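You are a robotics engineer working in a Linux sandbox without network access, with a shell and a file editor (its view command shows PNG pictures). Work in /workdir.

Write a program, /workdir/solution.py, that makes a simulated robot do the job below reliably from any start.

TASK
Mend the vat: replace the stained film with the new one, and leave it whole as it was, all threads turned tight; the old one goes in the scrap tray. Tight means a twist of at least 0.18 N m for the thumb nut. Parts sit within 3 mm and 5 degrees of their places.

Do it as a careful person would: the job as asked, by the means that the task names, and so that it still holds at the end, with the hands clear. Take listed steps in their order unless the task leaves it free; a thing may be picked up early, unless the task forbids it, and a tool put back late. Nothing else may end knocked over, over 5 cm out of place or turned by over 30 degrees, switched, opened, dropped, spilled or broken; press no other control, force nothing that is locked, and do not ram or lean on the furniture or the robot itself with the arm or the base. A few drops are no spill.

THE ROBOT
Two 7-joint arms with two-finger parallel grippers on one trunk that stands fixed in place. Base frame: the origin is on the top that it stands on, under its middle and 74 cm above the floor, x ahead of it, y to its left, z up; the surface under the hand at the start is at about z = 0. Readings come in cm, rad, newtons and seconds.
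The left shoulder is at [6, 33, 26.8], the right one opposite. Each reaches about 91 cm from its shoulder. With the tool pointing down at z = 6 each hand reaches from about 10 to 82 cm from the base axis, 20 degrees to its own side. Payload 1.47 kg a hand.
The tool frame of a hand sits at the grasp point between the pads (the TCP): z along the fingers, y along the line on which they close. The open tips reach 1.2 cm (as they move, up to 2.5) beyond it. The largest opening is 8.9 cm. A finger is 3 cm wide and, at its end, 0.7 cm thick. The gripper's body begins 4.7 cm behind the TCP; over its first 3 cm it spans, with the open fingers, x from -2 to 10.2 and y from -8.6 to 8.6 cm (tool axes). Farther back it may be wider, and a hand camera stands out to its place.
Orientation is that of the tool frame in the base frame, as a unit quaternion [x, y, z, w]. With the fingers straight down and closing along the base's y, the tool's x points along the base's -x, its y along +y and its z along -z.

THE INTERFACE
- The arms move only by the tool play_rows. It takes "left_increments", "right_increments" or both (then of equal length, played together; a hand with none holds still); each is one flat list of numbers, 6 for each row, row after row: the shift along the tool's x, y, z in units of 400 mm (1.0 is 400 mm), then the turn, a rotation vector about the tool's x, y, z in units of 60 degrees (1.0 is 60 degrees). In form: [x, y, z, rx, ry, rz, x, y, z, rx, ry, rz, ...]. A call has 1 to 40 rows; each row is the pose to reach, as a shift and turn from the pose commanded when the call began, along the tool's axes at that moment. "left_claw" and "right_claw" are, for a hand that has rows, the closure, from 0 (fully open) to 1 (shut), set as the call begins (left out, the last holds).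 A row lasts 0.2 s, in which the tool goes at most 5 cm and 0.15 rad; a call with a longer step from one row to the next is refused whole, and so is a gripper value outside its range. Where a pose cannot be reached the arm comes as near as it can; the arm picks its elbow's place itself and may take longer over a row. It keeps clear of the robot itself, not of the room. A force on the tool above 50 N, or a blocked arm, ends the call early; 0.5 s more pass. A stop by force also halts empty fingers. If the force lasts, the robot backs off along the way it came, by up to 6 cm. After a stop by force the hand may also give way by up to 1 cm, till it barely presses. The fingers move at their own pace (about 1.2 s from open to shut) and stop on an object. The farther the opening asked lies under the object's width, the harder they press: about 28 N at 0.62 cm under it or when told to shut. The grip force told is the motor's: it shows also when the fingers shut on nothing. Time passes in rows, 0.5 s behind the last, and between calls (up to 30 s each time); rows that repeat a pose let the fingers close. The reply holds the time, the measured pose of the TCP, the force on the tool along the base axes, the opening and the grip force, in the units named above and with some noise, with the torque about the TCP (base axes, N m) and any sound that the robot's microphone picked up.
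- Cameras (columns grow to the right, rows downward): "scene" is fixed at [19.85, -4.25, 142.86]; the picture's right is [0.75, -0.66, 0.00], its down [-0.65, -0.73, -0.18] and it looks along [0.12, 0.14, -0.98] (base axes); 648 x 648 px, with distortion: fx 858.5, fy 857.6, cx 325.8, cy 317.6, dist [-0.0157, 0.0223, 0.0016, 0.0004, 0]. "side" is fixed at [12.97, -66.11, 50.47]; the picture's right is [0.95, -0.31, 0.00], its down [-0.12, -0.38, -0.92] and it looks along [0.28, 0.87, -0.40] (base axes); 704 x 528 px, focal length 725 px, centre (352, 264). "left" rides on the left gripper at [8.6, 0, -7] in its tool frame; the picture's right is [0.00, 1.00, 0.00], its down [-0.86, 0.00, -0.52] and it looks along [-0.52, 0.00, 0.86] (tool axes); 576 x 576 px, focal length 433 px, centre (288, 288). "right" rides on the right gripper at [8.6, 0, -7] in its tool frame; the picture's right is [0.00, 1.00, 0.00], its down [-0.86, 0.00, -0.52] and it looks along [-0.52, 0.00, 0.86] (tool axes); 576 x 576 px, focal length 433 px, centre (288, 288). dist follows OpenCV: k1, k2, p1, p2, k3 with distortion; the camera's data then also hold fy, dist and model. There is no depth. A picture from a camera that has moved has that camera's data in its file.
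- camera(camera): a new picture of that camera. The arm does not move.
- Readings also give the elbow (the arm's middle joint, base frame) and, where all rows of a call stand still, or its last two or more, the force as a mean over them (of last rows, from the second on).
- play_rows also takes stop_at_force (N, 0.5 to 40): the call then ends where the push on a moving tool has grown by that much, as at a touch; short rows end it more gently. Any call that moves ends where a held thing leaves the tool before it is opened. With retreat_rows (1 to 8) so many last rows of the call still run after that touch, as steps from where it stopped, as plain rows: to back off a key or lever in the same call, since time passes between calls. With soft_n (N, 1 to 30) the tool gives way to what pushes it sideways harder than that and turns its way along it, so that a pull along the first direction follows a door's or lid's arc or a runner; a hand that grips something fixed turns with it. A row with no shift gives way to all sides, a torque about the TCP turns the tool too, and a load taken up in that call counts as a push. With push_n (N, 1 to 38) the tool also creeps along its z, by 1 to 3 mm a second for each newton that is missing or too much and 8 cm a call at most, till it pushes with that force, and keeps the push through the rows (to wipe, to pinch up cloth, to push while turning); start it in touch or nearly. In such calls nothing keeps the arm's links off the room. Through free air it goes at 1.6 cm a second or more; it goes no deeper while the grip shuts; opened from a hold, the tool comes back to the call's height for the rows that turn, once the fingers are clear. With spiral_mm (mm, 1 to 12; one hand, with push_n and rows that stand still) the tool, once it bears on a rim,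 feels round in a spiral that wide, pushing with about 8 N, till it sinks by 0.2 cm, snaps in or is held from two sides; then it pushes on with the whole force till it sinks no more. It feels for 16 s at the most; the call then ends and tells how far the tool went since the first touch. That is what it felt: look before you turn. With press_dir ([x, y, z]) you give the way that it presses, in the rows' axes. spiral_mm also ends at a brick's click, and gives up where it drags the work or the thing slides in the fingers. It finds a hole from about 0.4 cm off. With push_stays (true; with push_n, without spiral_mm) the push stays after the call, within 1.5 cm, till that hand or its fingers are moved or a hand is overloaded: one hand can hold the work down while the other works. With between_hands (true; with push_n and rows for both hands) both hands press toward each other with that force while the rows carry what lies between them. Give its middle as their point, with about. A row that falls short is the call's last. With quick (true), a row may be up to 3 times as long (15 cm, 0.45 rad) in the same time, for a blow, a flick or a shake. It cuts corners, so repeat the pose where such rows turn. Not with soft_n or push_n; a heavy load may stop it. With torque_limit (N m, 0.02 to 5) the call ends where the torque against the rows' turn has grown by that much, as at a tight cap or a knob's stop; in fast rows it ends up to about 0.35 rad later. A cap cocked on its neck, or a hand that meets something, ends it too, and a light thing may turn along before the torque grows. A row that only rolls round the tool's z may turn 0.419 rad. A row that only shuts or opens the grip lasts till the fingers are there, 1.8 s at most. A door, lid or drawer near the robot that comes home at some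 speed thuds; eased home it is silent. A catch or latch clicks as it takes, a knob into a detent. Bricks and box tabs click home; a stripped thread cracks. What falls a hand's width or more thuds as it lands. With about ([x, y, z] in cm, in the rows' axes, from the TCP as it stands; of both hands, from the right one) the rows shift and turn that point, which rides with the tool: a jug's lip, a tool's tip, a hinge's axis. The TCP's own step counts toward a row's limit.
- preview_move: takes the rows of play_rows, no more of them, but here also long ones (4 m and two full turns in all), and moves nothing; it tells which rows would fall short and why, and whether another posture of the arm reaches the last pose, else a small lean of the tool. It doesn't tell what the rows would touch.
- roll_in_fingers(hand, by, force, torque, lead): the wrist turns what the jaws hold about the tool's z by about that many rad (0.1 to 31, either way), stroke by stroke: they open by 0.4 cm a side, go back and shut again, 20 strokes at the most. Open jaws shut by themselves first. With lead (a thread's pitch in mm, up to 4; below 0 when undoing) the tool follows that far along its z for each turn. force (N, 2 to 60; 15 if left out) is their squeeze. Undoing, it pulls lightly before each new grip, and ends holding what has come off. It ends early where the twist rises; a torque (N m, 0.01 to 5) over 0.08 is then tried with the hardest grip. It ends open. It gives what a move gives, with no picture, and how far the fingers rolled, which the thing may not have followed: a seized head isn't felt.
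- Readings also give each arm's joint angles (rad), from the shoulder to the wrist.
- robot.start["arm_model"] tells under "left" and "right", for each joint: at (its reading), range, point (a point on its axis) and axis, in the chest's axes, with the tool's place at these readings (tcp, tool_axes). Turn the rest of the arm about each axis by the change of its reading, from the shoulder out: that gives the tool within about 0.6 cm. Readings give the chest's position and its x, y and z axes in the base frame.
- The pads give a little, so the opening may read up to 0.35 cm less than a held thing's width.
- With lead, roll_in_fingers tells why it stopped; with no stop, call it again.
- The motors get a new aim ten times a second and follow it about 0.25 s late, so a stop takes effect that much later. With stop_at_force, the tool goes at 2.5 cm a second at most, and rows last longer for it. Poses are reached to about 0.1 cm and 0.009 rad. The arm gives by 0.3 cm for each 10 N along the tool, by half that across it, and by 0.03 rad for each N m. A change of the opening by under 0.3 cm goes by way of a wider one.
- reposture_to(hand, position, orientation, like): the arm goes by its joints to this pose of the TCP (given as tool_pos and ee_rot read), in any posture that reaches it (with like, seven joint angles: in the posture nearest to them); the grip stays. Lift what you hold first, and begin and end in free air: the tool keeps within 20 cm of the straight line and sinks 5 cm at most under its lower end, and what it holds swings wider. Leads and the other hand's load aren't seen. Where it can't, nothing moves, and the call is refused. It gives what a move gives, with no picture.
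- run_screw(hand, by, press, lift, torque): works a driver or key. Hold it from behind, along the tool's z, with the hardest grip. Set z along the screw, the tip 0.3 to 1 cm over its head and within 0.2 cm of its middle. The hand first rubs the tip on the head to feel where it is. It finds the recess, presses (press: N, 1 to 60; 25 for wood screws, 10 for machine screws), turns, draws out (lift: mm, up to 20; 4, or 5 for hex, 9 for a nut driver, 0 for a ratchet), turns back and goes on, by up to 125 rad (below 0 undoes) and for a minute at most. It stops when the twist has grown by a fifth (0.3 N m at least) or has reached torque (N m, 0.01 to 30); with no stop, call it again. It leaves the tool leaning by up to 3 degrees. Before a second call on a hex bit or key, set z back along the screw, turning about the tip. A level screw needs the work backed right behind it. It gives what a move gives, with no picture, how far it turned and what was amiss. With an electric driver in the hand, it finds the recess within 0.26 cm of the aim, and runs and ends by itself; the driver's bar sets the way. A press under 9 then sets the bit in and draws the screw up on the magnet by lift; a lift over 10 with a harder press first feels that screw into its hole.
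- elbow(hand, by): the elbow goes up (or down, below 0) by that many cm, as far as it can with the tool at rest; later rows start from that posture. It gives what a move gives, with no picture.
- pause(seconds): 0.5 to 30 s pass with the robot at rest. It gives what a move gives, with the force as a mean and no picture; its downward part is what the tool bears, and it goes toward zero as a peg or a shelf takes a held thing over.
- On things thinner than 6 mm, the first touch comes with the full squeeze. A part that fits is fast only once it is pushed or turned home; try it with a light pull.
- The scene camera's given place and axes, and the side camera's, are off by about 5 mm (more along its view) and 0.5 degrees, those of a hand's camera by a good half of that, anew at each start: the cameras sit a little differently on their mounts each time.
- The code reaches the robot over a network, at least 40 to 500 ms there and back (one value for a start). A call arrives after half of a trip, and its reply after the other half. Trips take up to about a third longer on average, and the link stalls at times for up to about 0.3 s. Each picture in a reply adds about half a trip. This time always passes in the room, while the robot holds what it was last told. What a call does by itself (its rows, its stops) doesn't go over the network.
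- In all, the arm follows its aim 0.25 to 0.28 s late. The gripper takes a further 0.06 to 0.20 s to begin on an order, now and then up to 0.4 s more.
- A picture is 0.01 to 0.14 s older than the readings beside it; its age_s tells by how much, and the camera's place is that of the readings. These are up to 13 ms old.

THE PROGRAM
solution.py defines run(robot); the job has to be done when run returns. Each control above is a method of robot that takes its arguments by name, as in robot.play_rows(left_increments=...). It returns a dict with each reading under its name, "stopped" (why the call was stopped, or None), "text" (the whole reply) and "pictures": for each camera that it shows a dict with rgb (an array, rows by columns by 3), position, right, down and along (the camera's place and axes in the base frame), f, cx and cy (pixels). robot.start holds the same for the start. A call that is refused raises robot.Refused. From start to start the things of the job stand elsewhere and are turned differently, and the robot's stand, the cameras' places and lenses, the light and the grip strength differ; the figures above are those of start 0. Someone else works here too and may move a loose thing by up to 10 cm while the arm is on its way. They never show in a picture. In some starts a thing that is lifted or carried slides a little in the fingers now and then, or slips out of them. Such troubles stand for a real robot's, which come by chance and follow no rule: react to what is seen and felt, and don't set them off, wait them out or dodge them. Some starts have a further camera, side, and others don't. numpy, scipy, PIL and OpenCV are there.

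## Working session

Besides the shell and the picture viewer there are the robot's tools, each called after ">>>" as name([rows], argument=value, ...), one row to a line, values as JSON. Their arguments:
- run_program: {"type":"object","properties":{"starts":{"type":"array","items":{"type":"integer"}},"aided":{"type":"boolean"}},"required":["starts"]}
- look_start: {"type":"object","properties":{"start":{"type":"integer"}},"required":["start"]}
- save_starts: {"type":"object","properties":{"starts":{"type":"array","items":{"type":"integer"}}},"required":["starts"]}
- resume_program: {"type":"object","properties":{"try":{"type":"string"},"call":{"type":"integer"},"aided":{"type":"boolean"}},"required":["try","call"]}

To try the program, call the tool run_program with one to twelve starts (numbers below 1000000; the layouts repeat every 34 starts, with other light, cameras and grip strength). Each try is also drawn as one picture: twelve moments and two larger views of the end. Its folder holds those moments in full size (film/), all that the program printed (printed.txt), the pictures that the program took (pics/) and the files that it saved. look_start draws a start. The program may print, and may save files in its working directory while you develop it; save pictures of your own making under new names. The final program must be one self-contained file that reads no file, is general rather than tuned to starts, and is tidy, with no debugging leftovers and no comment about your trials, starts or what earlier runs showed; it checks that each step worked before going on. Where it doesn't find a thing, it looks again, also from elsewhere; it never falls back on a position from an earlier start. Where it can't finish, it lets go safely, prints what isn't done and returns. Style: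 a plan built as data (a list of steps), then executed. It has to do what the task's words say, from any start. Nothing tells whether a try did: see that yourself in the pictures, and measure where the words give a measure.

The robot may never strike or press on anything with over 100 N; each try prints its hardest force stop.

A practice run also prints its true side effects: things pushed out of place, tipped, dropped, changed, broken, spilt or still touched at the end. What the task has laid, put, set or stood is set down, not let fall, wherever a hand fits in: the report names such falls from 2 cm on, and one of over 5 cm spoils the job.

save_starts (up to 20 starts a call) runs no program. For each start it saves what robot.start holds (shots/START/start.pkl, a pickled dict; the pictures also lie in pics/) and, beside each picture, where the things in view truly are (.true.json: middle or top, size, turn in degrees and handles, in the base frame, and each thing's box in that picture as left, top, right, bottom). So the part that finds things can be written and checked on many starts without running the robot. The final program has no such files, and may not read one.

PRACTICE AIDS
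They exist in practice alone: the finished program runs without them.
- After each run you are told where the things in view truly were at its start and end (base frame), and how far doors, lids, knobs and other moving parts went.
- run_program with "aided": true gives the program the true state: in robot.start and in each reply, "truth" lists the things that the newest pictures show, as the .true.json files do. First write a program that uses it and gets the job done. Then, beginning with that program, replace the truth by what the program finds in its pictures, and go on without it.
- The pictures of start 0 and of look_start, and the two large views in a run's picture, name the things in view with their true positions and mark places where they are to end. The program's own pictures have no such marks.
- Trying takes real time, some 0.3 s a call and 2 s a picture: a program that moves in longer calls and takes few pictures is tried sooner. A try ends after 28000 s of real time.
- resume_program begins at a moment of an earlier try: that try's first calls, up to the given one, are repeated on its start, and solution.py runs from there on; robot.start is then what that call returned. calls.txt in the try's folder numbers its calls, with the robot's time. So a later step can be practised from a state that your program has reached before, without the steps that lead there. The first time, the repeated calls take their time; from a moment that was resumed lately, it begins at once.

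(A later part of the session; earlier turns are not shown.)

```bash
cd /workdir && ls && wc -l src/*.py && cat lg.sh && cat mk.sh && ls runs | tail -20
```

```text
__pycache__
dbg.py
dev.py
e1.py
e10.py
e11.py
e2.py
e3.py
e4.py
e5.py
e6.py
e7.py
e8.py
e9.py
ed.py
fake.py
lg.sh
lib0.py
mk.sh
mont.py
p1.py
p2.py
p3.py
pics
runs
shots
solution.py
src
start0
summ.py
t1.py
t10.py
t11.py
t12.py
t13.py
t14.py
t2.py
t3.py
t4.py
t5.py
t6.py
t7.py
t8.py
t9.py
v
   85 src/a_head.py
  186 src/b_shapes.py
  269 src/c_vision.py
  103 src/d_room.py
  190 src/e_motion.py
  165 src/f_planning.py
  693 src/g_job.py
 1691 total
#!/bin/bash
# lg.sh DIR from to : compact log (TR=1 keeps the truth)
awk -v a="$2" -v b="$3" 'BEGIN{on=(a=="")} {if(a!="" && $0 ~ a) on=1; if(on && b!="" && $0 ~ b && seen) exit; if(on){print; seen=1}}' $1/log.txt | sed -E 's/STOP stopped in row ([0-9]+) \((right|left) hand\): the force on the tool changed.*/TOUCH r\1/; s/ +$//; s/^ +//; s/, /,/g' | if [ -z "$TR" ]; then sed -E 's/^(\[pic [0-9]+ [a-z]+\]).*/\1/'; else cat; fi | cut -c1-${W:-230}
#!/bin/bash
# ./mk.sh            -> final build ; ./mk.sh dbg.py [eN.py] -> development build
python3 - "$@" <<'P'
import glob,sys
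parts=[open(f).read().strip('\n') for f in sorted(glob.glob('/workdir/src/[a-z]_*.py'))+['/workdir/'+a for a in sys.argv[1:]]]
open('/workdir/solution.py','w').write('\n\n\n'.join(parts)+'\n')
P
python3 -m py_compile /workdir/solution.py
017_start31
017_start32
017_start33
017_start5
018_start5
019_start32
019_start5
019_start9
020_start0
020_start1
020_start10
020_start11
020_start12
020_start2
020_start3
020_start4
020_start6
020_start7
020_start8
020_start9
```

```bash
cd /workdir && cat src/g_job.py
```

```text
# ---------------------------------------------------------------- the job

SURE, LIKELY, PLAUSIBLE = 0.75, 0.5, 0.33
SURVEY = (("right", -34), ("left", 34), ("left", 11), ("right", -11))
WIDER_SURVEY = (("right", -50), ("left", 50))
ROUGH = np.array([3, 3, 0.3, 1e-4, 1e-4, 0.3])
CALIBRATION = ((-2.1, 27, 0.2), (-1.05, 22, 0.55), (0.0, 34, 0.3), (1.05, 27, 0.0), (2.1, 25, 0.3))
HELD_FRAME = np.array([0.5, 0.03, 0.3, 0.02, 0.1, 0.005])
HELD_NUT = np.array([0.2, 0.03, 0.02, 0.003, 0.02, 1e-4])
ON_STUD = np.array([0.005, 0.005, 0.5, 1e-4, 1e-4, 1e-4])
LOOK_HEIGHT = 9.0
THREAD_TURNS, FIRST_TWIST, FINAL_TWIST = 6.0, 0.15, 0.23
SLIPS = sorted(itertools.product(np.linspace(-1.5, 1.5, 11), np.linspace(-0.18, 0.18, 13)),
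               key=lambda slip: abs(slip[0]) + 5 * abs(slip[1]))
JIGGLES = (0.12, 0.15, 0.15, 0.2, 0.2, 0.25, 0.15, 0.15)


def lies_at(T, seat):
    """Whether both holes of a frame at this pose are in their places on the seat."""
    holes = [(STUD_X, 0, 0), (-STUD_X, 0, 0)]
    return any(np.linalg.norm(apply(like, holes) - apply(seat, holes), axis=1).max() < 0.35 for like in (T, T @ HALF_TURN))


def lies_in_tray(T, tray):
    """Whether a film at this pose lies flat on the tray's floor."""
    points = apply(inverse(tray) @ T, SHAPES["stained film"].hull)
    return np.all(np.abs(points) < (*TRAY_HALF, TRAY_FLOOR + LAYER + 0.6))


def note(*words):
    pass


class Job:
    def __init__(self, robot):
        readings = dict(robot.start)
        self.hands = {name: Hand(robot, readings, name) for name in SIDES}
        self.room = Room()
        self.active = self.hands[SIDES[0]]
        self.home = None
        self.booked = {}
        self.doubted = []
        self.dropped = set()
        self.crooked = set()

    # ---- looking

    def survey_view(self, name, y):
        hand = self.hands[name]
        self.switch_to(hand)
        travel(hand, self.room, viewpoint((26, y, 0), 0, 48, 0.1), opening=0.5)
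        return hand.look()

    def survey(self):
        """Finds the vat, the new film and the tray, and maps the bare table."""
        views = [self.survey_view(*stance) for stance in SURVEY]
        for unit in ("foot", "new film", "tray"):
            if not self.spot(views, unit):
                views += [self.survey_view(*stance) for stance in WIDER_SURVEY]
                if not self.spot(views, unit):
                    raise Trouble(f"the {unit} is nowhere to be seen")
        self.room.read_floor(views)

    def spot(self, views, unit):
        """Looks for a thing all over these pictures, taken from afar."""
        shape = self.room.shape(unit)
        fit = search(views, shape, [0], self.room.solids(without=self.room.members(unit)), ROUGH)
        note("spot", unit, fit)
        if fit is None or merit(fit, shape) < LIKELY:
            return False
        self.room.note(unit, at_height(fit.pose, 0))
        return True

    def switch_to(self, hand):
        """Puts the other hand out of the way."""
        if hand is not self.active:
            self.rest(self.active)
        self.active = hand

    def rest(self, hand):
        side = np.sign(hand.base[1])
        travel(hand, self.room, pointing_down((22, 52 * side, 30), side))

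    def engage(self, hand):
        self.switch_to(hand)
        if hand.mount is None:
            self.calibrate(hand)

    def calibrate(self, hand):
        """Finds how the hand's camera sits on its mount by looking at the vat from several sides."""
        room, views, poses = self.room, [], []
        shape, solids = room.shape("foot"), room.solids(without=room.pile)
        hull, heights = hand_hull(NUT_OPENING), room.heights(SIDE_MARGIN)
        for wrist, distance, pitch in CALIBRATION[::1 if hand.last_joint < 0 else -1]:
            middle = apply(room.poses["foot"], (0, 0, 2))
            away = bearing(middle - hand.base)
            stances = [viewpoint(middle, away + wrist * k, distance + more, lean)
                       for k in (1, 0.85, 0.7) for more in (0, 5) for lean in (pitch, 0.55, 0.2, 0.0)]
            costs = [strain(hand, T, hull, heights) + i for i, T in enumerate(stances)]
            if min(costs) == np.inf:
                continue
            travel(hand, room, stances[np.argmin(costs)], opening=NUT_OPENING)
            view = hand.look()
            fit = search([view], shape, [0], solids, ROUGH)
            note("calibrate", fit)
            if fit is None or merit(fit, shape) < PLAUSIBLE:
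                continue
            if poses and np.linalg.norm(fit.pose[:2, 3] - poses[-1][:2, 3]) > 2:
                views, poses = [], []
            room.note("foot", at_height(fit.pose, 0))
            views.append(view)
            poses.append(at_height(room.poses["foot"], fit.pose[2, 3]))
        if len(views) < 3:
            self.doubted.append("foot")
            raise Trouble("the vat did not show from enough sides")
        mount, T = fit_mount(views, shape, poses)
        matches = [judge([view], shape, T, solids).matched for view in views]
        note("mount", hand.name, mount[:3, 3], turn_of(mount), T, matches)
        if min(matches) < 0.6:
            raise Trouble("the views of the vat do not agree")
        hand.mount = mount
        room.note("foot", at_height(levelled(T), 0))

    def hiding(self, hand, unit):
        """All that may hide a thing from the hand's camera."""
        solids = self.room.solids(without=self.room.members(unit))
        return solids + ([(hand.pose @ hand.grip, SHAPES[hand.load].boxes)] if hand.load else [])

    def sight(self, hand, view, unit):
        """Brings the pose of a thing up to date from a picture and tells whether it showed."""
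        room = self.room
        shape, solids, known = room.shape(unit), self.hiding(hand, unit), room.poses[unit]
        spread, heights = (LOOSE, [0, 2, 4]) if unit in self.dropped else (LYING, [known[2, 3]])
        twins = [room.pose(name)[:2, 3] for name in room.resting([unit]) if name in NUTS and unit in NUTS]

        def allowed(T):
            turned = unit not in NUTS and abs(wrap(yaw_of(T) - yaw_of(known), np.pi)) > 0.9
            taken = any(np.linalg.norm(T[:2, 3] - twin) < 2 for twin in twins)
            return np.linalg.norm((T - known)[:2, 3]) < 15 and not turned and not taken

        fit = fit_shape([view], shape, known, solids, spread)
        shown = merit(fit, shape) > PLAUSIBLE and fit.matched > 0.55
        note("sight", unit, fit)
        if merit(fit, shape) < SURE:
            other = search([view], shape, heights, solids, spread, allowed)
            note("  search", other)
            if other and merit(other, shape) > max(LIKELY, shown * merit(fit, shape) + 0.05):
                fit, shown = other, True
        if shown:
            room.note(unit, fit.pose)
        return shown

    def confirm(self, hand, unit, view=None):
        """Makes sure that a thing is where it was last seen, give or take a little."""
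        before = self.room.poses[unit]
        if not self.sight(hand, view or hand.look(), unit):
            self.doubted.append(unit)
            raise Trouble(f"the {unit} is not where it was")
        step = step_between(before, self.room.poses[unit])
        if np.linalg.norm(step[:3]) > 2 or (unit not in NUTS and abs(step[5]) > 0.1):
            self.doubted.append(unit)
            raise Trouble(f"the {unit} has moved")

    def find(self, unit):
        """Looks for a thing from above, first near its last place and then all over the table."""
        room, loaded = self.room, self.active.load is not None
        hands = [self.active] if loaded else self.hands.values()
        place, heights = at_height(room.poses[unit], 0)[:3, 3], room.heights(SIDE_MARGIN)
        for distance, wrists in ((36, (0, 0.6, -0.6)), (40, (1.5, 2.0)), (40, (-1.5, -2.0))):
            stances = [(hand, viewpoint(place, bearing(place - hand.base) + wrist, distance - 8 * loaded, pitch))
                       for hand in hands for wrist in wrists for pitch in ((0.0,) if loaded else (0.45, 0.25, 0.05))]
            costs = [strain(hand, T, hand.hull(WIDEST), heights) + self.effort(hand) for hand, T in stances]
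            if min(costs) < np.inf:
                hand, tool = stances[np.argmin(costs)]
                self.switch_to(hand)
                travel(hand, room, tool, opening=WIDEST)
                if self.sight(hand, hand.look(), unit):
                    return
        for stance in () if loaded else SURVEY + WIDER_SURVEY:
            if self.spot([self.survey_view(*stance)], unit):
                return
        raise Trouble(f"the {unit} is nowhere to be seen")

    def check_load(self, hand):
        """Looks at how the thing lies in the fingers, and returns the picture."""
        name, shape = hand.load, SHAPES[hand.load]
        if hand.empty():
            raise Trouble(f"the {name} has left the fingers")
        view, tool = hand.look(), hand.pose
        spread = HELD_NUT if name in NUTS else HELD_FRAME
        pads = pose((0, 0, tip_reach(hand.opening) - 0.3))
        guesses = (tool @ pads @ pose((slide, 0, 0), (0, pitch, 0)) @ inverse(pads) @ hand.grip for slide, pitch in SLIPS)
        fit = best_fit([view], shape, guesses, (), spread, tool[:3, :3], 0.45 if name in NUTS else 0.72)
        note("held", name, fit, step_between(hand.grip, inverse(tool) @ fit.pose))
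        if merit(fit, shape) < PLAUSIBLE:
            raise Trouble(f"the {name} does not lie in the fingers as it should")
        hand.grip = inverse(tool) @ fit.pose
        return view

    # ---- choosing

    def effort(self, hand):
        """The cost of bringing this hand to work."""
        return 15 * (hand is not self.active) + 25 * (hand.mount is None)

    def best_target(self, hand, name, grip, targets, heights):
        """The least strain at which the hand can put the thing down with this grip, and the target for it."""
        hull = hand_hull(open_width(name))
        tools = [target @ inverse(grip) for target in targets]
        costs = [strain(hand, tool, hull, heights) + abs(hand.wrist(tool)) for tool in tools]
        return min(costs), targets[np.argmin(costs)]

    def grasp_chooser(self, name):
        """A function that gives the cost, the hand and the grasp that suit both the thing's place and a target."""
        room, hull = self.room, hand_hull(open_width(name))
        heights = room.heights(0.4, without=room.members(room.unit(name)))
        at_targets = room.heights(0.4, without=[*room.pile, name])
        options = [(0, self.active, inverse(self.active.grip))] if self.active.load == name else []
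        for hand, grasp in () if options else itertools.product(self.hands.values(), grasps(name)):
            tool = room.pose(name) @ grasp
            cost = strain(hand, tool, hull, heights) + abs(hand.wrist(tool)) + self.effort(hand)
            options.append((cost + 3 * (name not in NUTS) * abs(abs(grasp[0, 3]) - 1.8), hand, grasp))
        options.sort(key=lambda option: option[0])

        def choose(targets):
            best = (np.inf, None, None)
            for cost, hand, grasp in options:
                if cost < best[0]:
                    cost += self.best_target(hand, name, inverse(grasp), targets, at_targets)[0]
                    best = min(best, (cost, hand, grasp), key=lambda option: option[0])
            return best

        return choose

    def book(self, names, booked):
        """Places on the table for all these things, or None if there is no room for them."""
        if not names:
            return booked
        name, room = names[0], self.room
        near = (self.active.pose if self.active.load == name else room.pose(name))[:3, 3]
        spots = list(itertools.islice(free_spots(room, name, near, booked), 30))
        choose = self.grasp_chooser(name)
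        costs = [choose(like_poses(name, spot)[::4 if name in NUTS else 1])[0] + 0.5 * i for i, spot in enumerate(spots)]
        for i in np.argsort(costs)[:1 if name in NUTS else 3]:
            rest = self.book(names[1:], {**booked, name: spots[i]}) if costs[i] < np.inf else None
            if rest:
                return rest
        return None

    def parking_place(self, name):
        """The place booked for the thing; all places are booked anew if it is no longer free."""
        spot = self.booked.get(name)
        if spot is not None:
            spare = self.room.spare_room({}, without=[name])
            if on_floor(spare, apply(spot, SHAPES[name].hull)).min() > 1.5:
                return spot
        waiting = [other for other in ("wall", "seal", *NUTS) if other in self.room.pile and other != name]
        order = sorted([name, *waiting], key=lambda other: other in NUTS)
        self.booked = self.book(order, {}) or self.book([name], {}) or {}
        note("booked", self.booked)
        if name not in self.booked:
            raise Trouble(f"there is no room on the table for the {name}")
        return self.booked[name]

    # ---- handling

    def descend(self, hand, goal):
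        if hand.feel(goal, 4.0, stride=0.5):
            self.doubted += [unit for unit, T in self.room.poses.items() if np.linalg.norm((T - goal)[:2, 3]) < 30]
            raise Trouble(f"the {hand.name} hand met something on its way down")

    def reach_for(self, hand, name, grasp):
        """Puts the open fingers round the thing, after a look at it from above."""
        self.engage(hand)
        room = self.room
        travel(hand, room, raised(room.pose(name) @ grasp, LOOK_HEIGHT), opening=open_width(name))
        self.confirm(hand, room.unit(name))
        tool = room.pose(name) @ grasp
        if hand.in_reach(straight(hand.pose, tool)) < 1:
            hand.failures.append(tool)
            raise Trouble(f"the {name} is out of the {hand.name} hand's reach")
        hand.move(raised(tool, LOOK_HEIGHT - 3))
        self.descend(hand, raised(tool, 0.25))
        hand.settle(tool, 0.07)

    def take_hold(self, name, targets):
        """Grips the thing so that it can be taken to one of the targets, and returns the hand."""
        cost, hand, grasp = self.grasp_chooser(name)(targets)
        if cost == np.inf:
            raise Trouble(f"no hand can take the {name} to its place")
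        self.reach_for(hand, name, grasp)
        hand.set_opening(max(0.0, held_width(name) - 1.0))
        if abs(hand.opening - held_width(name)) > 0.4:
            raise Trouble(f"the fingers did not close on the {name}")
        return hand

    def lift(self, hand, name, resting):
        """Lifts the gripped thing from the pose `resting`; if it is on the studs, it goes straight along them."""
        room, start = self.room, hand.pose
        hand.load, hand.grip = name, inverse(start) @ resting
        on_studs = np.linalg.norm((resting - room.seat(name))[:2, 3]) < 0.8
        if on_studs and tilt_of(resting) > 0.03:
            hand.move(levelled(resting) @ inverse(hand.grip), stride=0.2)
        points = apply(resting, SHAPES[name].hull)
        top = STUD_TOP if on_studs else on_floor(room.heights(0.3, without=[name]), points).max()
< truncated lines 306-376 >
...se(room.poses["foot"]) @ target
        self.confirm(hand, "foot", view)
        solids = self.hiding(hand, "foot") + [(room.seat(part), SHAPES[part].boxes) for part in room.pile[1:]]
        fit = fit_shape([view], SHAPES["foot"], room.poses["foot"], solids, reaches=(3, 2, 2, 2))
        note("foot alone", fit, step_between(room.poses["foot"], fit.pose))
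        if fit.matched > 0.5 and fit.seen > 60:
            room.note("foot", fit.pose)
        return room.poses["foot"] @ offset

    def slip_over_studs(self, hand, target):
        """Works the load down the studs, past their ends and shoulders, until it bears at the target."""
        name = hand.load
        target = self.aim_at_seat(hand, self.carry(hand, target, STUD_TOP + 1.6), target)
        tool = target @ inverse(hand.grip)
        hand.settle(raised(tool, STUD_TOP + 0.35 - target[2, 3]), 0.05, lever=0 if name in NUTS else 10)
        for radius in JIGGLES:
            hand.feel(raised(tool, -0.5), 2.5, stride=0.12)
            before = hand.pose[2, 3]
            hand.jiggle(tool, radius)
            note("insert", before - tool[2, 3], step_between(tool, hand.pose))
            if hand.empty():
                raise Trouble(f"the {name} has left the fingers")
            if hand.pose[2, 3] < tool[2, 3] + 0.3 and hand.pose[2, 3] > before - 0.2:
                return
        raise Trouble(f"the {name} sticks on the studs")

    def check_seated(self, hand, name):
        """Makes sure that the topmost frame lies flat on the pile and does not hang on a stud."""
        room, view = self.room, hand.look()
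        self.confirm(hand, "foot", view)
        seat, lifts = room.seat(name), (0, 0.3, 0.6, 1.0, 1.5, 2.0, 2.4)
        guesses = [seat @ pose((0, 0, lift * (1 - abs(end) / 2)), (0, end * lift / (2 * STUD_X), 0))
                   for lift in lifts for end in (0, 1, -1)]
        fit = best_fit([view], SHAPES[name], guesses, room.solids(without=room.pile), LOOSE)
        note("seated", fit, step_between(seat, fit.pose))
        if not lies_at(fit.pose, seat):
            room.take(name)
            room.poses[name] = fit.pose
            self.dropped.add(name)
            raise Trouble(f"the {name} does not lie flat on the pile")

    # ---- nuts

    def best_sweep(self, name):
        """The hand that can turn the nut with the fewest strokes, and the ends of its wrist's sweep."""
        room = self.room
        position = apply(room.seat(name), grasps(name)[0][:3, 3])
        heights, options = room.heights(0.8, without=room.pile), []
        for hand in self.hands.values():
            low, high = free_sweep(hand, position, heights)
            tool = pointing_down(position, bearing(position - hand.base) + (low + high) / 2)
            cost = strain(hand, tool, hand_hull(NUT_OPENING), heights) + self.effort(hand)
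            options.append((cost + 100 / (high - low + 1e-3) if high - low > 0.6 else np.inf, hand, (low, high)))
        cost, hand, sweep = min(options, key=lambda option: option[0])
        note("sweep", name, cost, hand.name, sweep)
        if cost == np.inf:
            raise Trouble(f"no hand can turn the {name}")
        return hand, sweep

    def nut_poses(self, hand, name, sweep):
        """The nut in its seat, turned to several angles that a hand with this sweep can grasp it at."""
        seat = self.room.seat(name)[:3, 3]
        wrists = np.linspace(max(sweep[0] + 0.1, -2.0), min(sweep[1] - 0.1, 2.0), 7)
        return [flat(*seat, bearing(seat - hand.base) + wrist) for wrist in wrists]

    def reach_for_nut(self, name):
        """Puts the fingers round a nut on its stud; returns the hand and its sweep."""
        room, grasp = self.room, grasps(name)[0]
        hand, sweep = self.best_sweep(name)
        self.engage(hand)
        heights = room.heights(0.4, without=room.pile)
        _, nut = self.best_target(hand, name, inverse(grasp), self.nut_poses(hand, name, sweep), heights)
        self.reach_for(hand, name, inverse(room.seat(name)) @ nut @ grasp)
        return hand, sweep

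    def turn_left(self, hand, sweep, way):
        """How far the hand can still turn clockwise (way 1) or back (way -1)."""
        wrist = hand.wrist(hand.pose, hand.last_joint)
        return max(0.0, min(way * (wrist - sweep[way < 0]), 2.9 + way * hand.last_joint))

    def free_turn(self, hand, angle):
        """As much of this turn about the tool's axis as the arm can make."""
        share = hand.in_reach([hand.pose @ flat(0, 0, 0, a) for a in np.linspace(0, angle, 16)[1:]])
        return angle if share == 1 else angle * max(share - 0.05, 0)

    def stroke(self, hand, sweep, way, most=np.inf, **options):
        """Turns the nut as far as the wrist allows, after winding back with open fingers if that gains much.
        Returns the angle and whether the stroke was stopped."""
        back = self.turn_left(hand, sweep, -way)
        if self.turn_left(hand, sweep, way) < min(back, most):
            if hand.roll(self.free_turn(hand, -way * back), NUT_OPENING):
                raise Trouble("the hand was stopped while it turned back")
        angle, before = min(most, self.turn_left(hand, sweep, way)), hand.wrist(hand.pose, hand.last_joint)
        stopped = hand.roll(self.free_turn(hand, way * max(angle, 0.05)), 2 * KNOB_RADIUS - 0.9, THREAD_PITCH, **options)
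        if abs(hand.opening - 2 * KNOB_RADIUS) > 0.4:
            raise Trouble("the fingers are not on the nut")
        return way * (before - hand.wrist(hand.pose, hand.last_joint)), stopped

    def unscrew(self, name):
        """Turns the nut off its stud and lifts it; returns the hand that holds it."""
        hand, sweep = self.reach_for_nut(name)
        turned, needed = 0.0, 2 * np.pi * (THREAD_TURNS + 0.4)
        for _ in range(100):
            angle, stopped = self.stroke(hand, sweep, -1, most=needed - turned + 0.3)
            turned += angle
            if stopped or turned > 2 * np.pi * (THREAD_TURNS + 4):
                break
            if turned >= needed:
                start = hand.pose
                if not hand.feel(raised(start, 0.5), 3.0, stride=0.1):
                    self.lift(hand, name, hand.pose @ inverse(grasps(name)[0]))
                    return hand
                hand.move(start)
                needed += 2 * np.pi * 0.7
        raise Trouble(f"the {name} does not come off its stud")

    def held_twist(self, hand, sweep):
        """The twist that the nut bears through a few short strokes, with the vat pressed to the table."""
        twists = []
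        for _ in range(4):
            self.stroke(hand, sweep, 1, most=0.2, push_n=6)
            twists.append(hand.twist)
        note("twists", twists)
        return np.mean(twists[1:])

    def tighten(self, hand, name, sweep):
        """Runs the nut down its thread until the twist rises, and then makes sure that it is tight."""
        turned = 0.0
        while turned < 2 * np.pi * (THREAD_TURNS + 3):
            angle, stopped = self.stroke(hand, sweep, 1, torque_limit=FIRST_TWIST)
            turned += max(angle, 0.3)
            if stopped or hand.twist > FIRST_TWIST:
                twist = self.held_twist(hand, sweep)
                note("turned", turned / 2 / np.pi)
                if twist > FINAL_TWIST:
                    return
                if twist > FIRST_TWIST:
                    break
        raise Trouble(f"the {name} does not get tight")

    def check_home(self, hand, name):
        """Makes sure that the nut has gone all the way down to the wall's ear."""
        room, view = self.room, hand.look()
        self.confirm(hand, "foot", view)
        seat = room.seat(name)
        guesses = [raised(seat, lift) for lift in (0, 0.3, 0.6)]
        fit = best_fit([view], SHAPES[name], guesses, room.solids(without=[name]), ON_STUD)
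        note("home", fit, step_between(seat, fit.pose))
        if fit.pose[2, 3] > seat[2, 3] + 0.35:
            self.crooked.add(name)
            raise Trouble(f"the {name} has jammed on its thread")

    # ---- the steps of the plan

    def make_room(self):
        """Moves the vat out if it stands too near the robot for its nuts to be turned."""
        room, hands = self.room, self.hands.values()
        if crowding(hands, room.poses["foot"]) <= 0:
            return
        choose = self.grasp_chooser("wall")
        for goal in roomy_places(hands, room)[:40]:
            if choose([goal @ pose(SEATS["wall"])])[0] < np.inf:
                self.home = room.poses["foot"] if self.home is None else self.home
                note("move to", goal)
                return self.move_vat(goal)

    def put_back(self):
        """Moves the vat to where it stood."""
        for _ in range(0 if self.home is None else 2):
            step = step_between(self.room.poses["foot"], self.home)
            if np.linalg.norm(step[:2]) > 0.3 or abs(step[5]) > 0.03:
                self.move_vat(self.home)

    def put_aside(self, name):
        """Sets the part down on a bare place of the table."""
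        if name in self.room.poses and name not in self.dropped:
            return
        spot = self.parking_place(name)
        hand, target = self.fetch(name, like_poses(name, spot))
        self.carry(hand, target, CARRY_HEIGHT)
        self.set_down(hand, target)

    def scrap(self, name):
        """Lays the part in the tray."""
        room = self.room
        if name in room.poses and lies_in_tray(room.poses[name], room.poses["tray"]):
            return
        targets = [T for y in (1, -1) for T in like_poses(name, room.poses["tray"] @ pose((0, y, TRAY_FLOOR)))]
        hand, target = self.fetch(name, targets)
        offset = inverse(room.poses["tray"]) @ target
        self.confirm(hand, "tray", self.carry(hand, target, CARRY_HEIGHT + 0.5))
        self.set_down(hand, room.poses["tray"] @ offset)
        if not lies_in_tray(room.poses[name], room.poses["tray"]):
            raise Trouble(f"the {name} does not lie in the tray")

    def stack(self, name):
        """Puts the frame over the studs, onto the pile."""
        room = self.room
        if name not in room.pile:
            hand, target = self.fetch(name, like_poses(name, room.seat(name))[:2 if "film" in name else 1])
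            self.slip_over_studs(hand, target)
            room.add_to_pile(name)
            self.let_go(hand, name)
            self.check_seated(hand, name)

    def screw_on(self, name):
        """Puts the nut on its stud, unless it is there, and turns it tight."""
        room = self.room
        if name in room.pile and name not in self.crooked:
            hand, sweep = self.reach_for_nut(name)
        else:
            hand, sweep = self.best_sweep(name)
            self.engage(hand)
            hand, target = self.fetch(name, self.nut_poses(hand, name, sweep))
            self.crooked.discard(name)
            self.slip_over_studs(hand, at_height(target, THREAD_TOP))
            room.add_to_pile(name)
            hand.load = None
        self.tighten(hand, name, sweep)
        self.let_go(hand, name)
        self.check_home(hand, name)

    def stand_clear(self):
        self.rest(self.active)

    # ---- when a step fails

    def give_up(self):
        """Sets down whatever is held and takes the hand away, as far as that can be done."""
        for action in (self.recover, self.unload, self.lower_load, self.recover, self.stand_clear):
            try:
                action()
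            except Trouble as trouble:
                print(f"letting go: {trouble}")

    def unload(self):
        """Sets the load on the table, from where it can be taken with a new grip."""
        if self.active.load:
            self.put_aside(self.active.load)

    def lower_load(self):
        """Lowers the load where it is until it bears, and lets go."""
        hand = self.active
        if hand.load:
            hand.feel(at_height(hand.pose, 2), 3.0, stride=0.3)
            self.let_go(hand, hand.load)

    def recover(self):
        """Gets the hand into free air after a step has failed, and finds what is in doubt."""
        hand, room = self.active, self.room
        if hand.load and hand.empty():
            room.take(hand.load)
            room.poses[hand.load] = at_height(levelled(hand.pose @ hand.grip), 0)
            self.doubted[:0] = [hand.load, "foot"]
            self.dropped.add(hand.load)
            hand.load = None
        if hand.load is None:
            hand.set_opening(min(max(hand.opening + 1.3, 2.3), WIDEST))
        hand.feel(at_height(hand.pose, max(hand.pose[2, 3], 12)), 15.0, stride=0.5)
        while self.doubted:
            unit = self.doubted[0]
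            if unit in room.poses:
                self.find(unit)
            self.doubted = [other for other in self.doubted if other != unit]
        for name in self.dropped - set(NUTS):
            if lies_at(room.poses[name], room.seat(name)):
                room.add_to_pile(name)
                self.dropped.remove(name)


PLAN = [
    ("look over the table", Job.survey, ()),
    ("make room round the vat", Job.make_room, ()),
    ("take off the first nut", Job.put_aside, ("first nut",)),
    ("take off the second nut", Job.put_aside, ("second nut",)),
    ("take off the wall", Job.put_aside, ("wall",)),
    ("take off the seal", Job.put_aside, ("seal",)),
    ("look at the scrap tray", Job.find, ("tray",)),
    ("lay the stained film in the scrap tray", Job.scrap, ("stained film",)),
    ("put on the new film", Job.stack, ("new film",)),
    ("put on the seal", Job.stack, ("seal",)),
    ("put on the wall", Job.stack, ("wall",)),
    ("screw the first nut tight", Job.screw_on, ("first nut",)),
    ("screw the second nut tight", Job.screw_on, ("second nut",)),
    ("put the vat back in its place", Job.put_back, ()),
    ("look at the stained film again", Job.find, ("stained film",)),
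    ("see that the stained film is in the tray", Job.scrap, ("stained film",)),
    ("look over the mended vat", Job.find, ("foot",)),
    ("take the hands away", Job.stand_clear, ()),
]
ATTEMPTS, NEW_GRIP_AT = 8, (2, 5)


def carry_out(job, title, step, arguments):
    """Tries a step of the plan several times, and tells whether it worked."""
    for attempt in range(ATTEMPTS):
        try:
            if attempt:
                job.recover()
            if attempt in NEW_GRIP_AT:
                job.unload()
            step(job, *arguments)
            return True
        except Trouble as trouble:
            print(f"{title}: {trouble}")
            note("TROUBLE", trouble)
    return False


def run(robot):
    job = Job(robot)
    for index, (title, step, arguments) in enumerate(PLAN):
        note("STEP", title)
        if not carry_out(job, title, step, arguments):
            job.give_up()
            print("Not done: " + "; ".join(title for title, _, _ in PLAN[index:]))
            return
    print("The vat is mended.")
```

```bash
cd /workdir && sed -n 300,380p src/g_job.py
```

```text
        hand.load, hand.grip = name, inverse(start) @ resting
        on_studs = np.linalg.norm((resting - room.seat(name))[:2, 3]) < 0.8
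        if on_studs and tilt_of(resting) > 0.03:
            hand.move(levelled(resting) @ inverse(hand.grip), stride=0.2)
        points = apply(resting, SHAPES[name].hull)
        top = STUD_TOP if on_studs else on_floor(room.heights(0.3, without=[name]), points).max()
        rise = top + TOP_MARGIN + 0.4 - points[:, 2].min()
        if hand.feel(raised(hand.pose, rise), 9.0, stride=0.5) and not hand.empty():
            hand.move(start, stride=0.5)
            hand.load = None
            raise Trouble(f"the {name} does not come free")
        room.take(name)
        self.dropped.discard(name)
        view = self.check_load(hand)
        if on_studs:
            self.confirm(hand, "foot", view)

    def fetch(self, name, targets):
        """Picks the thing up, unless it is held already; returns the hand and the target that suits its grip."""
        hand = self.active
        if hand.load is None:
            if name in NUTS and name in self.room.pile:
                hand = self.unscrew(name)
            else:
                hand = self.take_hold(name, targets)
                self.lift(hand, name, self.room.pose(name))
        heights = self.room.heights(0.4, without=self.room.pile)
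        cost, target = self.best_target(hand, name, hand.grip, targets, heights)
        if cost == np.inf:
            raise Trouble(f"the {hand.name} hand cannot take the {name} to its place")
        return hand, target

    def carry(self, hand, target, height):
        """Brings the load over the target, to this height, and returns a picture from there."""
        travel(hand, self.room, at_height(target, height) @ inverse(hand.grip))
        return self.check_load(hand)

    def let_go(self, hand, name):
        hand.set_opening(open_width(name))
        hand.load = None
        hand.move(raised(hand.pose, LOOK_HEIGHT))

    def set_down(self, hand, target):
        """Lowers the load, which hangs over the target, until it touches, and lets go."""
        name, tool = hand.load, target @ inverse(hand.grip)
        self.descend(hand, raised(tool, 0.7))
        if not hand.feel(raised(tool, -0.8), 2.0, stride=0.12) or hand.empty():
            raise Trouble(f"the {name} met nothing to stand on")
        self.room.poses[name] = at_height(levelled(hand.pose @ hand.grip), target[2, 3])
        self.let_go(hand, name)
        self.confirm(hand, name)

    def move_vat(self, goal):
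        """Takes the whole vat by its wall and moves it just above the table."""
        room = self.room
        hand = self.take_hold("wall", [goal @ pose(SEATS["wall"])])
        grip = inverse(hand.pose) @ room.poses["foot"]
        tool = goal @ inverse(grip)
        if hand.in_reach(straight(hand.pose, tool)) < 1:
            hand.failures.append(hand.pose)
            raise Trouble(f"the {hand.name} hand cannot move the vat that far")
        stopped = hand.play(straight(hand.pose, raised(hand.pose, 1.0), 0.25))
        stopped = stopped or hand.feel(raised(tool, 1.0), 15.0, stride=0.5)
        if not stopped:
            hand.settle(raised(tool, 0.7), 0.1)
        hand.move(at_height(hand.pose, tool[2, 3]), stride=0.2)
        room.note("foot", at_height(levelled(hand.pose @ grip), 0))
        self.let_go(hand, "wall")
        self.confirm(hand, "foot")
        if stopped:
            self.doubted += list(room.poses)
            raise Trouble("the vat did not get to its place")

    def aim_at_seat(self, hand, view, target):
        """The seat nearest to the target, from the foot's own edges in the picture."""
        room = self.room
        offset = inverse(room.poses["foot"]) @ target
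        self.confirm(hand, "foot", view)
        solids = self.hiding(hand, "foot") + [(room.seat(part), SHAPES[part].boxes) for part in room.pile[1:]]
        fit = fit_shape([view], SHAPES["foot"], room.poses["foot"], solids, reaches=(3, 2, 2, 2))
        note("foot alone", fit, step_between(room.poses["foot"], fit.pose))
```

```bash
cd /workdir && cat src/a_head.py src/d_room.py src/e_motion.py
```

```text
"""Mend the resin vat: swap the stained film for the new one and screw the vat together again.

Lengths are in cm, angles in rad, forces in N and torques in N m, all in the base frame
unless a name says otherwise. Poses are 4 x 4 matrices.
"""
import itertools
import re
from collections import namedtuple

import cv2
import numpy as np
from scipy import ndimage
from scipy.spatial.transform import Rotation


# ---------------------------------------------------------------- poses

UP = np.array([0.0, 0.0, 1.0])


def pose(position=(0, 0, 0), turn=(0, 0, 0)):
    """The pose with this position and this rotation vector."""
    T = np.eye(4)
    T[:3, :3] = Rotation.from_rotvec(turn).as_matrix()
    T[:3, 3] = position
    return T


def flat(x, y, z, yaw):
    return pose((x, y, z), (0, 0, yaw))


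def inverse(T):
    return np.linalg.inv(T)


def apply(T, points):
    return np.asarray(points, float) @ T[:3, :3].T + T[:3, 3]


def shifted(T, shift):
    return pose(shift) @ T


def raised(T, dz):
    return shifted(T, (0, 0, dz))


def at_height(T, z):
    return raised(T, z - T[2, 3])


def turn_of(T):
    return Rotation.from_matrix(T[:3, :3]).as_rotvec()


def yaw_of(T):
    return float(np.arctan2(T[1, 0], T[0, 0]))


def tilt_of(T):
    return float(np.arccos(np.clip(T[2, 2], -1, 1)))


def levelled(T):
    return flat(*T[:3, 3], yaw_of(T))


def wrap(angle, period=2 * np.pi):
    return (angle + period / 2) % period - period / 2


def heading(angle):
    return np.array([np.cos(angle), np.sin(angle), 0.0])


def bearing(vector):
    return float(np.arctan2(vector[1], vector[0]))


def pointing_down(position, side, pitch=0.0):
    """A tool pose with the fingers down and the hand camera toward the bearing `side`."""
    return flat(*position, side) @ pose(turn=(np.pi, 0, 0)) @ pose(turn=(0, pitch, 0))


# ---------------------------------------------------------------- what is where

FLOOR_LOW, FLOOR_HIGH, FLOOR_CELL = (-10, -76), (70, 76), 0.5
FLOOR = grid(FLOOR_LOW, FLOOR_HIGH, FLOOR_CELL)


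def on_floor(layer, points):
    """The values that a map of the table has under these points."""
    cells = np.round((points[..., :2] - FLOOR_LOW) / FLOOR_CELL).astype(int)
    cells = np.clip(cells, 0, np.array(layer.shape) - 1)
    return layer[cells[..., 0], cells[..., 1]]


def footprint(T, block, margin):
    """The cells of the table within the margin of a box at this pose."""
    outline = (apply(T, corners(block[None]))[:, :2] - FLOOR_LOW) / FLOOR_CELL
    outline = cv2.convexHull(np.round(outline[:, ::-1] * 16).astype(np.int32))
    cells = np.zeros(FLOOR.shape[:2], np.uint8)
    cv2.fillConvexPoly(cells, outline, 1, shift=4)
    cv2.polylines(cells, [outline], True, 1, max(1, int(2 * margin / FLOOR_CELL)), shift=4)
    return cells > 0


class Room:
    """The poses of the things at rest, the parts in the pile on the foot, and a map of the bare table."""

    def __init__(self):
        self.pile = ["foot", "stained film", "seal", "wall", *NUTS]
        self.poses = {}
        self.bare = np.zeros(FLOOR.shape[:2], bool)
        self.clutter = np.zeros(FLOOR.shape[:2])

    def unit(self, name):
        """The name under which a part is looked for: the pile goes by its foot."""
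        return "foot" if name in self.pile else name

    def shape(self, unit):
        return pile_shape(self.pile) if unit == "foot" else SHAPES[unit]

    def seat(self, name):
        return self.poses["foot"] @ pose(SEATS[name])

    def pose(self, name):
        return self.seat(name) if name in self.pile else self.poses[name]

    def resting(self, without=()):
        names = [name for name in SHAPES if self.unit(name) in self.poses]
        return [name for name in names if name not in without]

    def members(self, unit):
        return list(self.pile) if unit == "foot" else [unit]

    def solids(self, without=()):
        return [(self.pose(name), SHAPES[name].boxes) for name in self.resting(without)]

    def note(self, unit, T):
        """Records a pose. The things look the same after a half turn, so the nearer of the two is kept."""
        if unit in self.poses and abs(wrap(yaw_of(T) - yaw_of(self.poses[unit]))) > np.pi / 2:
            T = T @ HALF_TURN
        self.poses[unit] = T

    def take(self, name):
        if name in self.pile:
            self.pile.remove(name)
        self.poses.pop(name, None)

    def add_to_pile(self, name):
        self.poses.pop(name, None)
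        self.pile.append(name)

    def read_floor(self, views):
        """Maps the bare table. Whatever else is not a known thing is clutter that may rise away from its rim."""
        known = [(self.pose(name), SHAPES[name].bounds(1.3)[None]) for name in self.resting()]
        points = FLOOR.reshape(-1, 3)
        seen, busy = np.zeros_like(self.bare), np.zeros_like(self.bare)
        for view in views:
            plain = view.sample(cv2.erode(view.colours["table"], np.ones((5, 5))), view.project(FLOOR)) > 0.3
            fingers = [(tool, boxes + (0, 0, 0, 0.7, 0.7, 0.7)) for tool, boxes in view.fingers]
            seen |= view.visible(points, fingers).reshape(seen.shape)
            busy |= view.visible(points, known + fingers).reshape(seen.shape) & ~plain
        labels, _ = ndimage.label(seen & ~ndimage.binary_dilation(busy, iterations=2))
        table = np.isin(labels, [on_floor(labels, T[:3, 3]) for T in self.poses.values()]) & (labels > 0)
        self.bare = ndimage.binary_dilation(table, iterations=2)
        depth = ndimage.distance_transform_edt(~self.bare & (FLOOR[..., 0] > 14)) * FLOOR_CELL
        self.clutter = np.where(depth > 1, np.minimum(1.5 + 1.5 * depth, 20), 0)

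    def heights(self, margin, without=()):
        """For each cell of the table, the height of the tallest thing within the margin."""
        heights = ndimage.maximum_filter(self.clutter, 1 + 2 * int(margin / FLOOR_CELL))
        for name in self.resting(without):
            T, shape = self.pose(name), SHAPES[name]
            posts = [box((x - radius, -radius, low), (x + radius, radius, high)) for x, radius, low, high in shape.posts]
            for block in [*shape.boxes, *posts]:
                top = apply(T, corners(block[None]))[:, 2].max()
                heights = np.maximum(heights, top * footprint(T, block, margin))
        return heights

    def spare_room(self, booked, without=()):
        """For each cell of the table, the distance to the nearest place that is not bare or is booked."""
        free = self.bare.copy()
        for name, T in [*booked.items(), *((name, self.pose(name)) for name in self.resting(without))]:
            free &= ~footprint(T, SHAPES[name].bounds(0), 0)
        return ndimage.distance_transform_edt(free) * FLOOR_CELL
# ---------------------------------------------------------------- moving

SIDES = ("right", "left")
ROW_SHIFT, ROW_TURN, ROW_ROLL, ROWS_PER_CALL = 4.0, 0.13, 0.41, 23
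ROW_UNITS = np.array([40, 40, 40, np.pi / 3, np.pi / 3, np.pi / 3])
WIDEST, WRIST_RANGE, FARTHEST = 8.9, 2.5, 68.0
CAMERA_PLACE, CAMERA_SLANT = np.array([8.6, 0, -7.0]), 0.545

# Upright parts of the robot as rounded boxes: x, y, half length, half width, rounding, top.
TRUNK = [(0, 0, 0, 0, 5.1, 8.0), (-2, 0, 9.1, 1.9, 1.0, 11.2), (-5, 0, 5, 0, 1.8, 99)]
OWN_SHOULDER_RADIUS, OTHER_SHOULDER_RADIUS = 6.5, 11.0


class Trouble(Exception):
    """A move or a step has not worked out."""


def side_of(tool):
    """The bearing from the tool's axis toward the hand camera."""
    return bearing(tool[:3, 1]) + np.pi / 2


def straight(A, B, stride=ROW_SHIFT):
    """Poses one row apart that lead from A to B."""
    step = step_between(A, B)
    count = int(np.ceil(max(np.linalg.norm(step[:3]) / stride, np.linalg.norm(step[3:]) / ROW_TURN, 1e-6)))
    return [nudged(A, step * i / count) for i in range(1, count + 1)]


def nearest_reach(tool):
    """The least distance from its shoulder at which a hand can point down at this height."""
    return float(np.interp(tool[2, 3], [2, 4, 8, 12], [21.3, 20.6, 19.1, 17.0]))


def rows_for(origin, poses):
    """The poses as increments from the origin; the turns run on beyond half a circle."""
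    rows, last = [], np.zeros(3)
    for T in poses:
        step = inverse(origin) @ T
        turn = turn_of(step)
        other_way = turn * (1 - 2 * np.pi / max(np.linalg.norm(turn), 1e-9))
        last = min(turn, other_way, key=lambda option: np.linalg.norm(option - last))
        rows += (np.concatenate([step[:3, 3], last]) / ROW_UNITS).tolist()
    return rows


def viewpoint(target, side, distance, pitch):
    """The tool pose at which the hand camera looks at the target from this bearing and distance."""
    tool = pointing_down((0, 0, 0), side, pitch)
    along = np.array([-np.sin(CAMERA_SLANT), 0, np.cos(CAMERA_SLANT)])
    return shifted(tool, np.asarray(target, float) - apply(tool, CAMERA_PLACE + distance * along))


class Hand:
    """One arm with its gripper and camera. `readings` is shared by the hands and holds the newest reply."""

    def __init__(self, robot, readings, name):
        self.robot, self.readings, self.name = robot, readings, name
        models = robot.start["arm_model"]
        shoulders = {side: np.add(models[side]["point"][0], readings["chest position"])[:2] for side in SIDES}
        self.base = np.array([*shoulders[name], 0])
        self.uprights = np.array(TRUNK + [(x, y, 0, 0, OWN_SHOULDER_RADIUS if side == name else OTHER_SHOULDER_RADIUS, 99)
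                                          for side, (x, y) in shoulders.items()])
        self.sense = -np.sign(np.dot(models[name]["axis"][6], models[name]["tool_axes"][2]))
        self.mount = None
        self.load = None
        self.grip = None
        self.failures = []

    def reading(self, key):
        return self.readings[f"{self.name}_{key}"]

    @property
    def pose(self):
        return pose(self.reading("tool_pos"), Rotation.from_quat(self.reading("ee_rot")).as_rotvec())

    @property
    def opening(self):
        return self.reading("opening")

    @property
    def twist(self):
        """The torque with which the hand turns clockwise, as seen from above."""
        return self.reading("torque")[2]

    @property
    def last_joint(self):
        """The last joint's angle, counted the way that bearings grow."""
        return self.sense * self.reading("joint angles")[6]

    def empty(self):
        """Whether the fingers have shut farther than their load would let them."""
        return self.opening < held_width(self.load) - 0.45

    def distance(self, tool):
        return float(np.linalg.norm((tool[:3, 3] - self.base)[:2]))

    def wrist(self, tool, near=0.0):
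        """How far the camera is turned from pointing away from the shoulder, which the last joint follows."""
        return near + wrap(side_of(tool) - bearing(tool[:3, 3] - self.base) - near)

    def hull(self, opening=None):
        """Points on the outside of the hand and of what it holds, in the tool frame."""
        points = hand_hull(self.opening if opening is None else opening)
        return points if self.load is None else np.vstack([points, apply(self.grip, SHAPES[self.load].hull)])

    def gap(self, points):
        """The least distance from each set of points to the robot's upright parts."""
        x, y, hx, hy, rounding, top = self.uprights.T
        px, py, pz = np.moveaxis(points[..., None], -2, 0)
        beside = np.hypot(np.maximum(np.abs(px - x) - hx, 0), np.maximum(np.abs(py - y) - hy, 0))
        return np.maximum(beside - rounding, pz - top).min(axis=(-1, -2))

    def in_reach(self, poses):
        """The share of the way through these poses that the arm can go, by the robot's own preview."""
        poses = poses[::-(1 + len(poses) // 30)][::-1]
        try:
            reply = self.robot.preview_move(**{f"{self.name}_increments": rows_for(self.pose, poses)})
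        except self.robot.Refused:
            return 0.0
        short = re.search(r"short: row (\d+)", reply["text"])
        note("preview", reply["text"][:300]) if short else None
        return (int(short.group(1)) - 1) / len(poses) if short else 1.0

    def call(self, control, **arguments):
        """Runs a control of the robot and returns why it stopped, or None."""
        try:
            self.readings.update(getattr(self.robot, control)(**arguments))
        except self.robot.Refused as refusal:
            raise Trouble(f"{control} was refused: {refusal}") from refusal
        return self.readings["stopped"]

    def rows(self, increments, opening=None, **options):
        if opening is not None:
            options[f"{self.name}_claw"] = float(np.clip(1 - opening / WIDEST, 0, 1))
        return self.call("play_rows", **{f"{self.name}_increments": increments}, **options)

    def play(self, poses, opening=None, **options):
        """Plays the poses as rows and returns why they were stopped, or None."""
        origin = self.pose
        for first in range(0, len(poses), ROWS_PER_CALL):
            part = poses[first:first + ROWS_PER_CALL]
            stopped = self.rows(rows_for(origin, part), opening, **options)
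            if stopped:
                return stopped
            origin = part[-1]
        return None

    def follow(self, poses, opening=None):
        """Goes through the poses in free air and makes sure that the hand arrives."""
        stopped = self.play(poses + poses[-1:], opening)
        miss = step_between(self.pose, poses[-1])
        if stopped or np.linalg.norm(miss[:3]) > 1.0 or np.linalg.norm(miss[3:]) > 0.06:
            raise Trouble(f"the {self.name} hand did not arrive: {stopped or 'it fell short'}")

    def move(self, goal, stride=ROW_SHIFT, opening=None):
        self.follow(straight(self.pose, goal, stride), opening)

    def settle(self, goal, tolerance=0.04, lever=8.0):
        """Repeats small moves until points within `lever` of the tool are this near to their places."""
        for _ in range(6):
            self.move(goal, stride=1.5)
            miss = step_between(self.pose, goal)
            if max(np.linalg.norm(miss[:2]), abs(miss[2]) / 2, lever * abs(miss[5])) < tolerance:
                return

    def feel(self, goal, force, stride=0.15):
        """Goes slowly toward the goal and tells whether the hand met something on the way."""
        return self.play(straight(self.pose, goal, stride), stop_at_force=force) is not None

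    def jiggle(self, centre, radius):
        """Presses lightly along the tool while the hand circles round a pose and sways about the upright."""
        phases = np.linspace(0, np.pi, ROWS_PER_CALL)[1:]
        steps = [radius * np.sqrt(abs(np.sin(a))) * np.array([*heading(6 * a), 0, 0, 0.05 * np.sin(4 * a)]) for a in phases]
        self.play([nudged(at_height(centre, self.pose[2, 3]), step) for step in steps], push_n=2)

    def set_opening(self, opening):
        self.rows([0.0] * 6, opening)

    def roll(self, angle, opening, pitch=0.0, **options):
        """Sets the fingers, then turns about the tool's axis, clockwise if positive, following a thread."""
        count = int(abs(angle) / ROW_ROLL) + 1
        last = np.array([0, 0, pitch * angle / (2 * np.pi), 0, 0, angle]) / ROW_UNITS
        shares = [0, 0, *np.linspace(0, 1, count + 1)]
        return self.rows([float(value) for share in shares for value in share * last], opening, **options)

    def look(self):
        picture = self.robot.camera(camera=self.name)["pictures"][self.name]
        veils = [(self.pose @ self.grip, MEMBRANE[None])] if self.load == "new film" else []
        return View(picture, self.mount, self.pose, self.opening, veils)
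```

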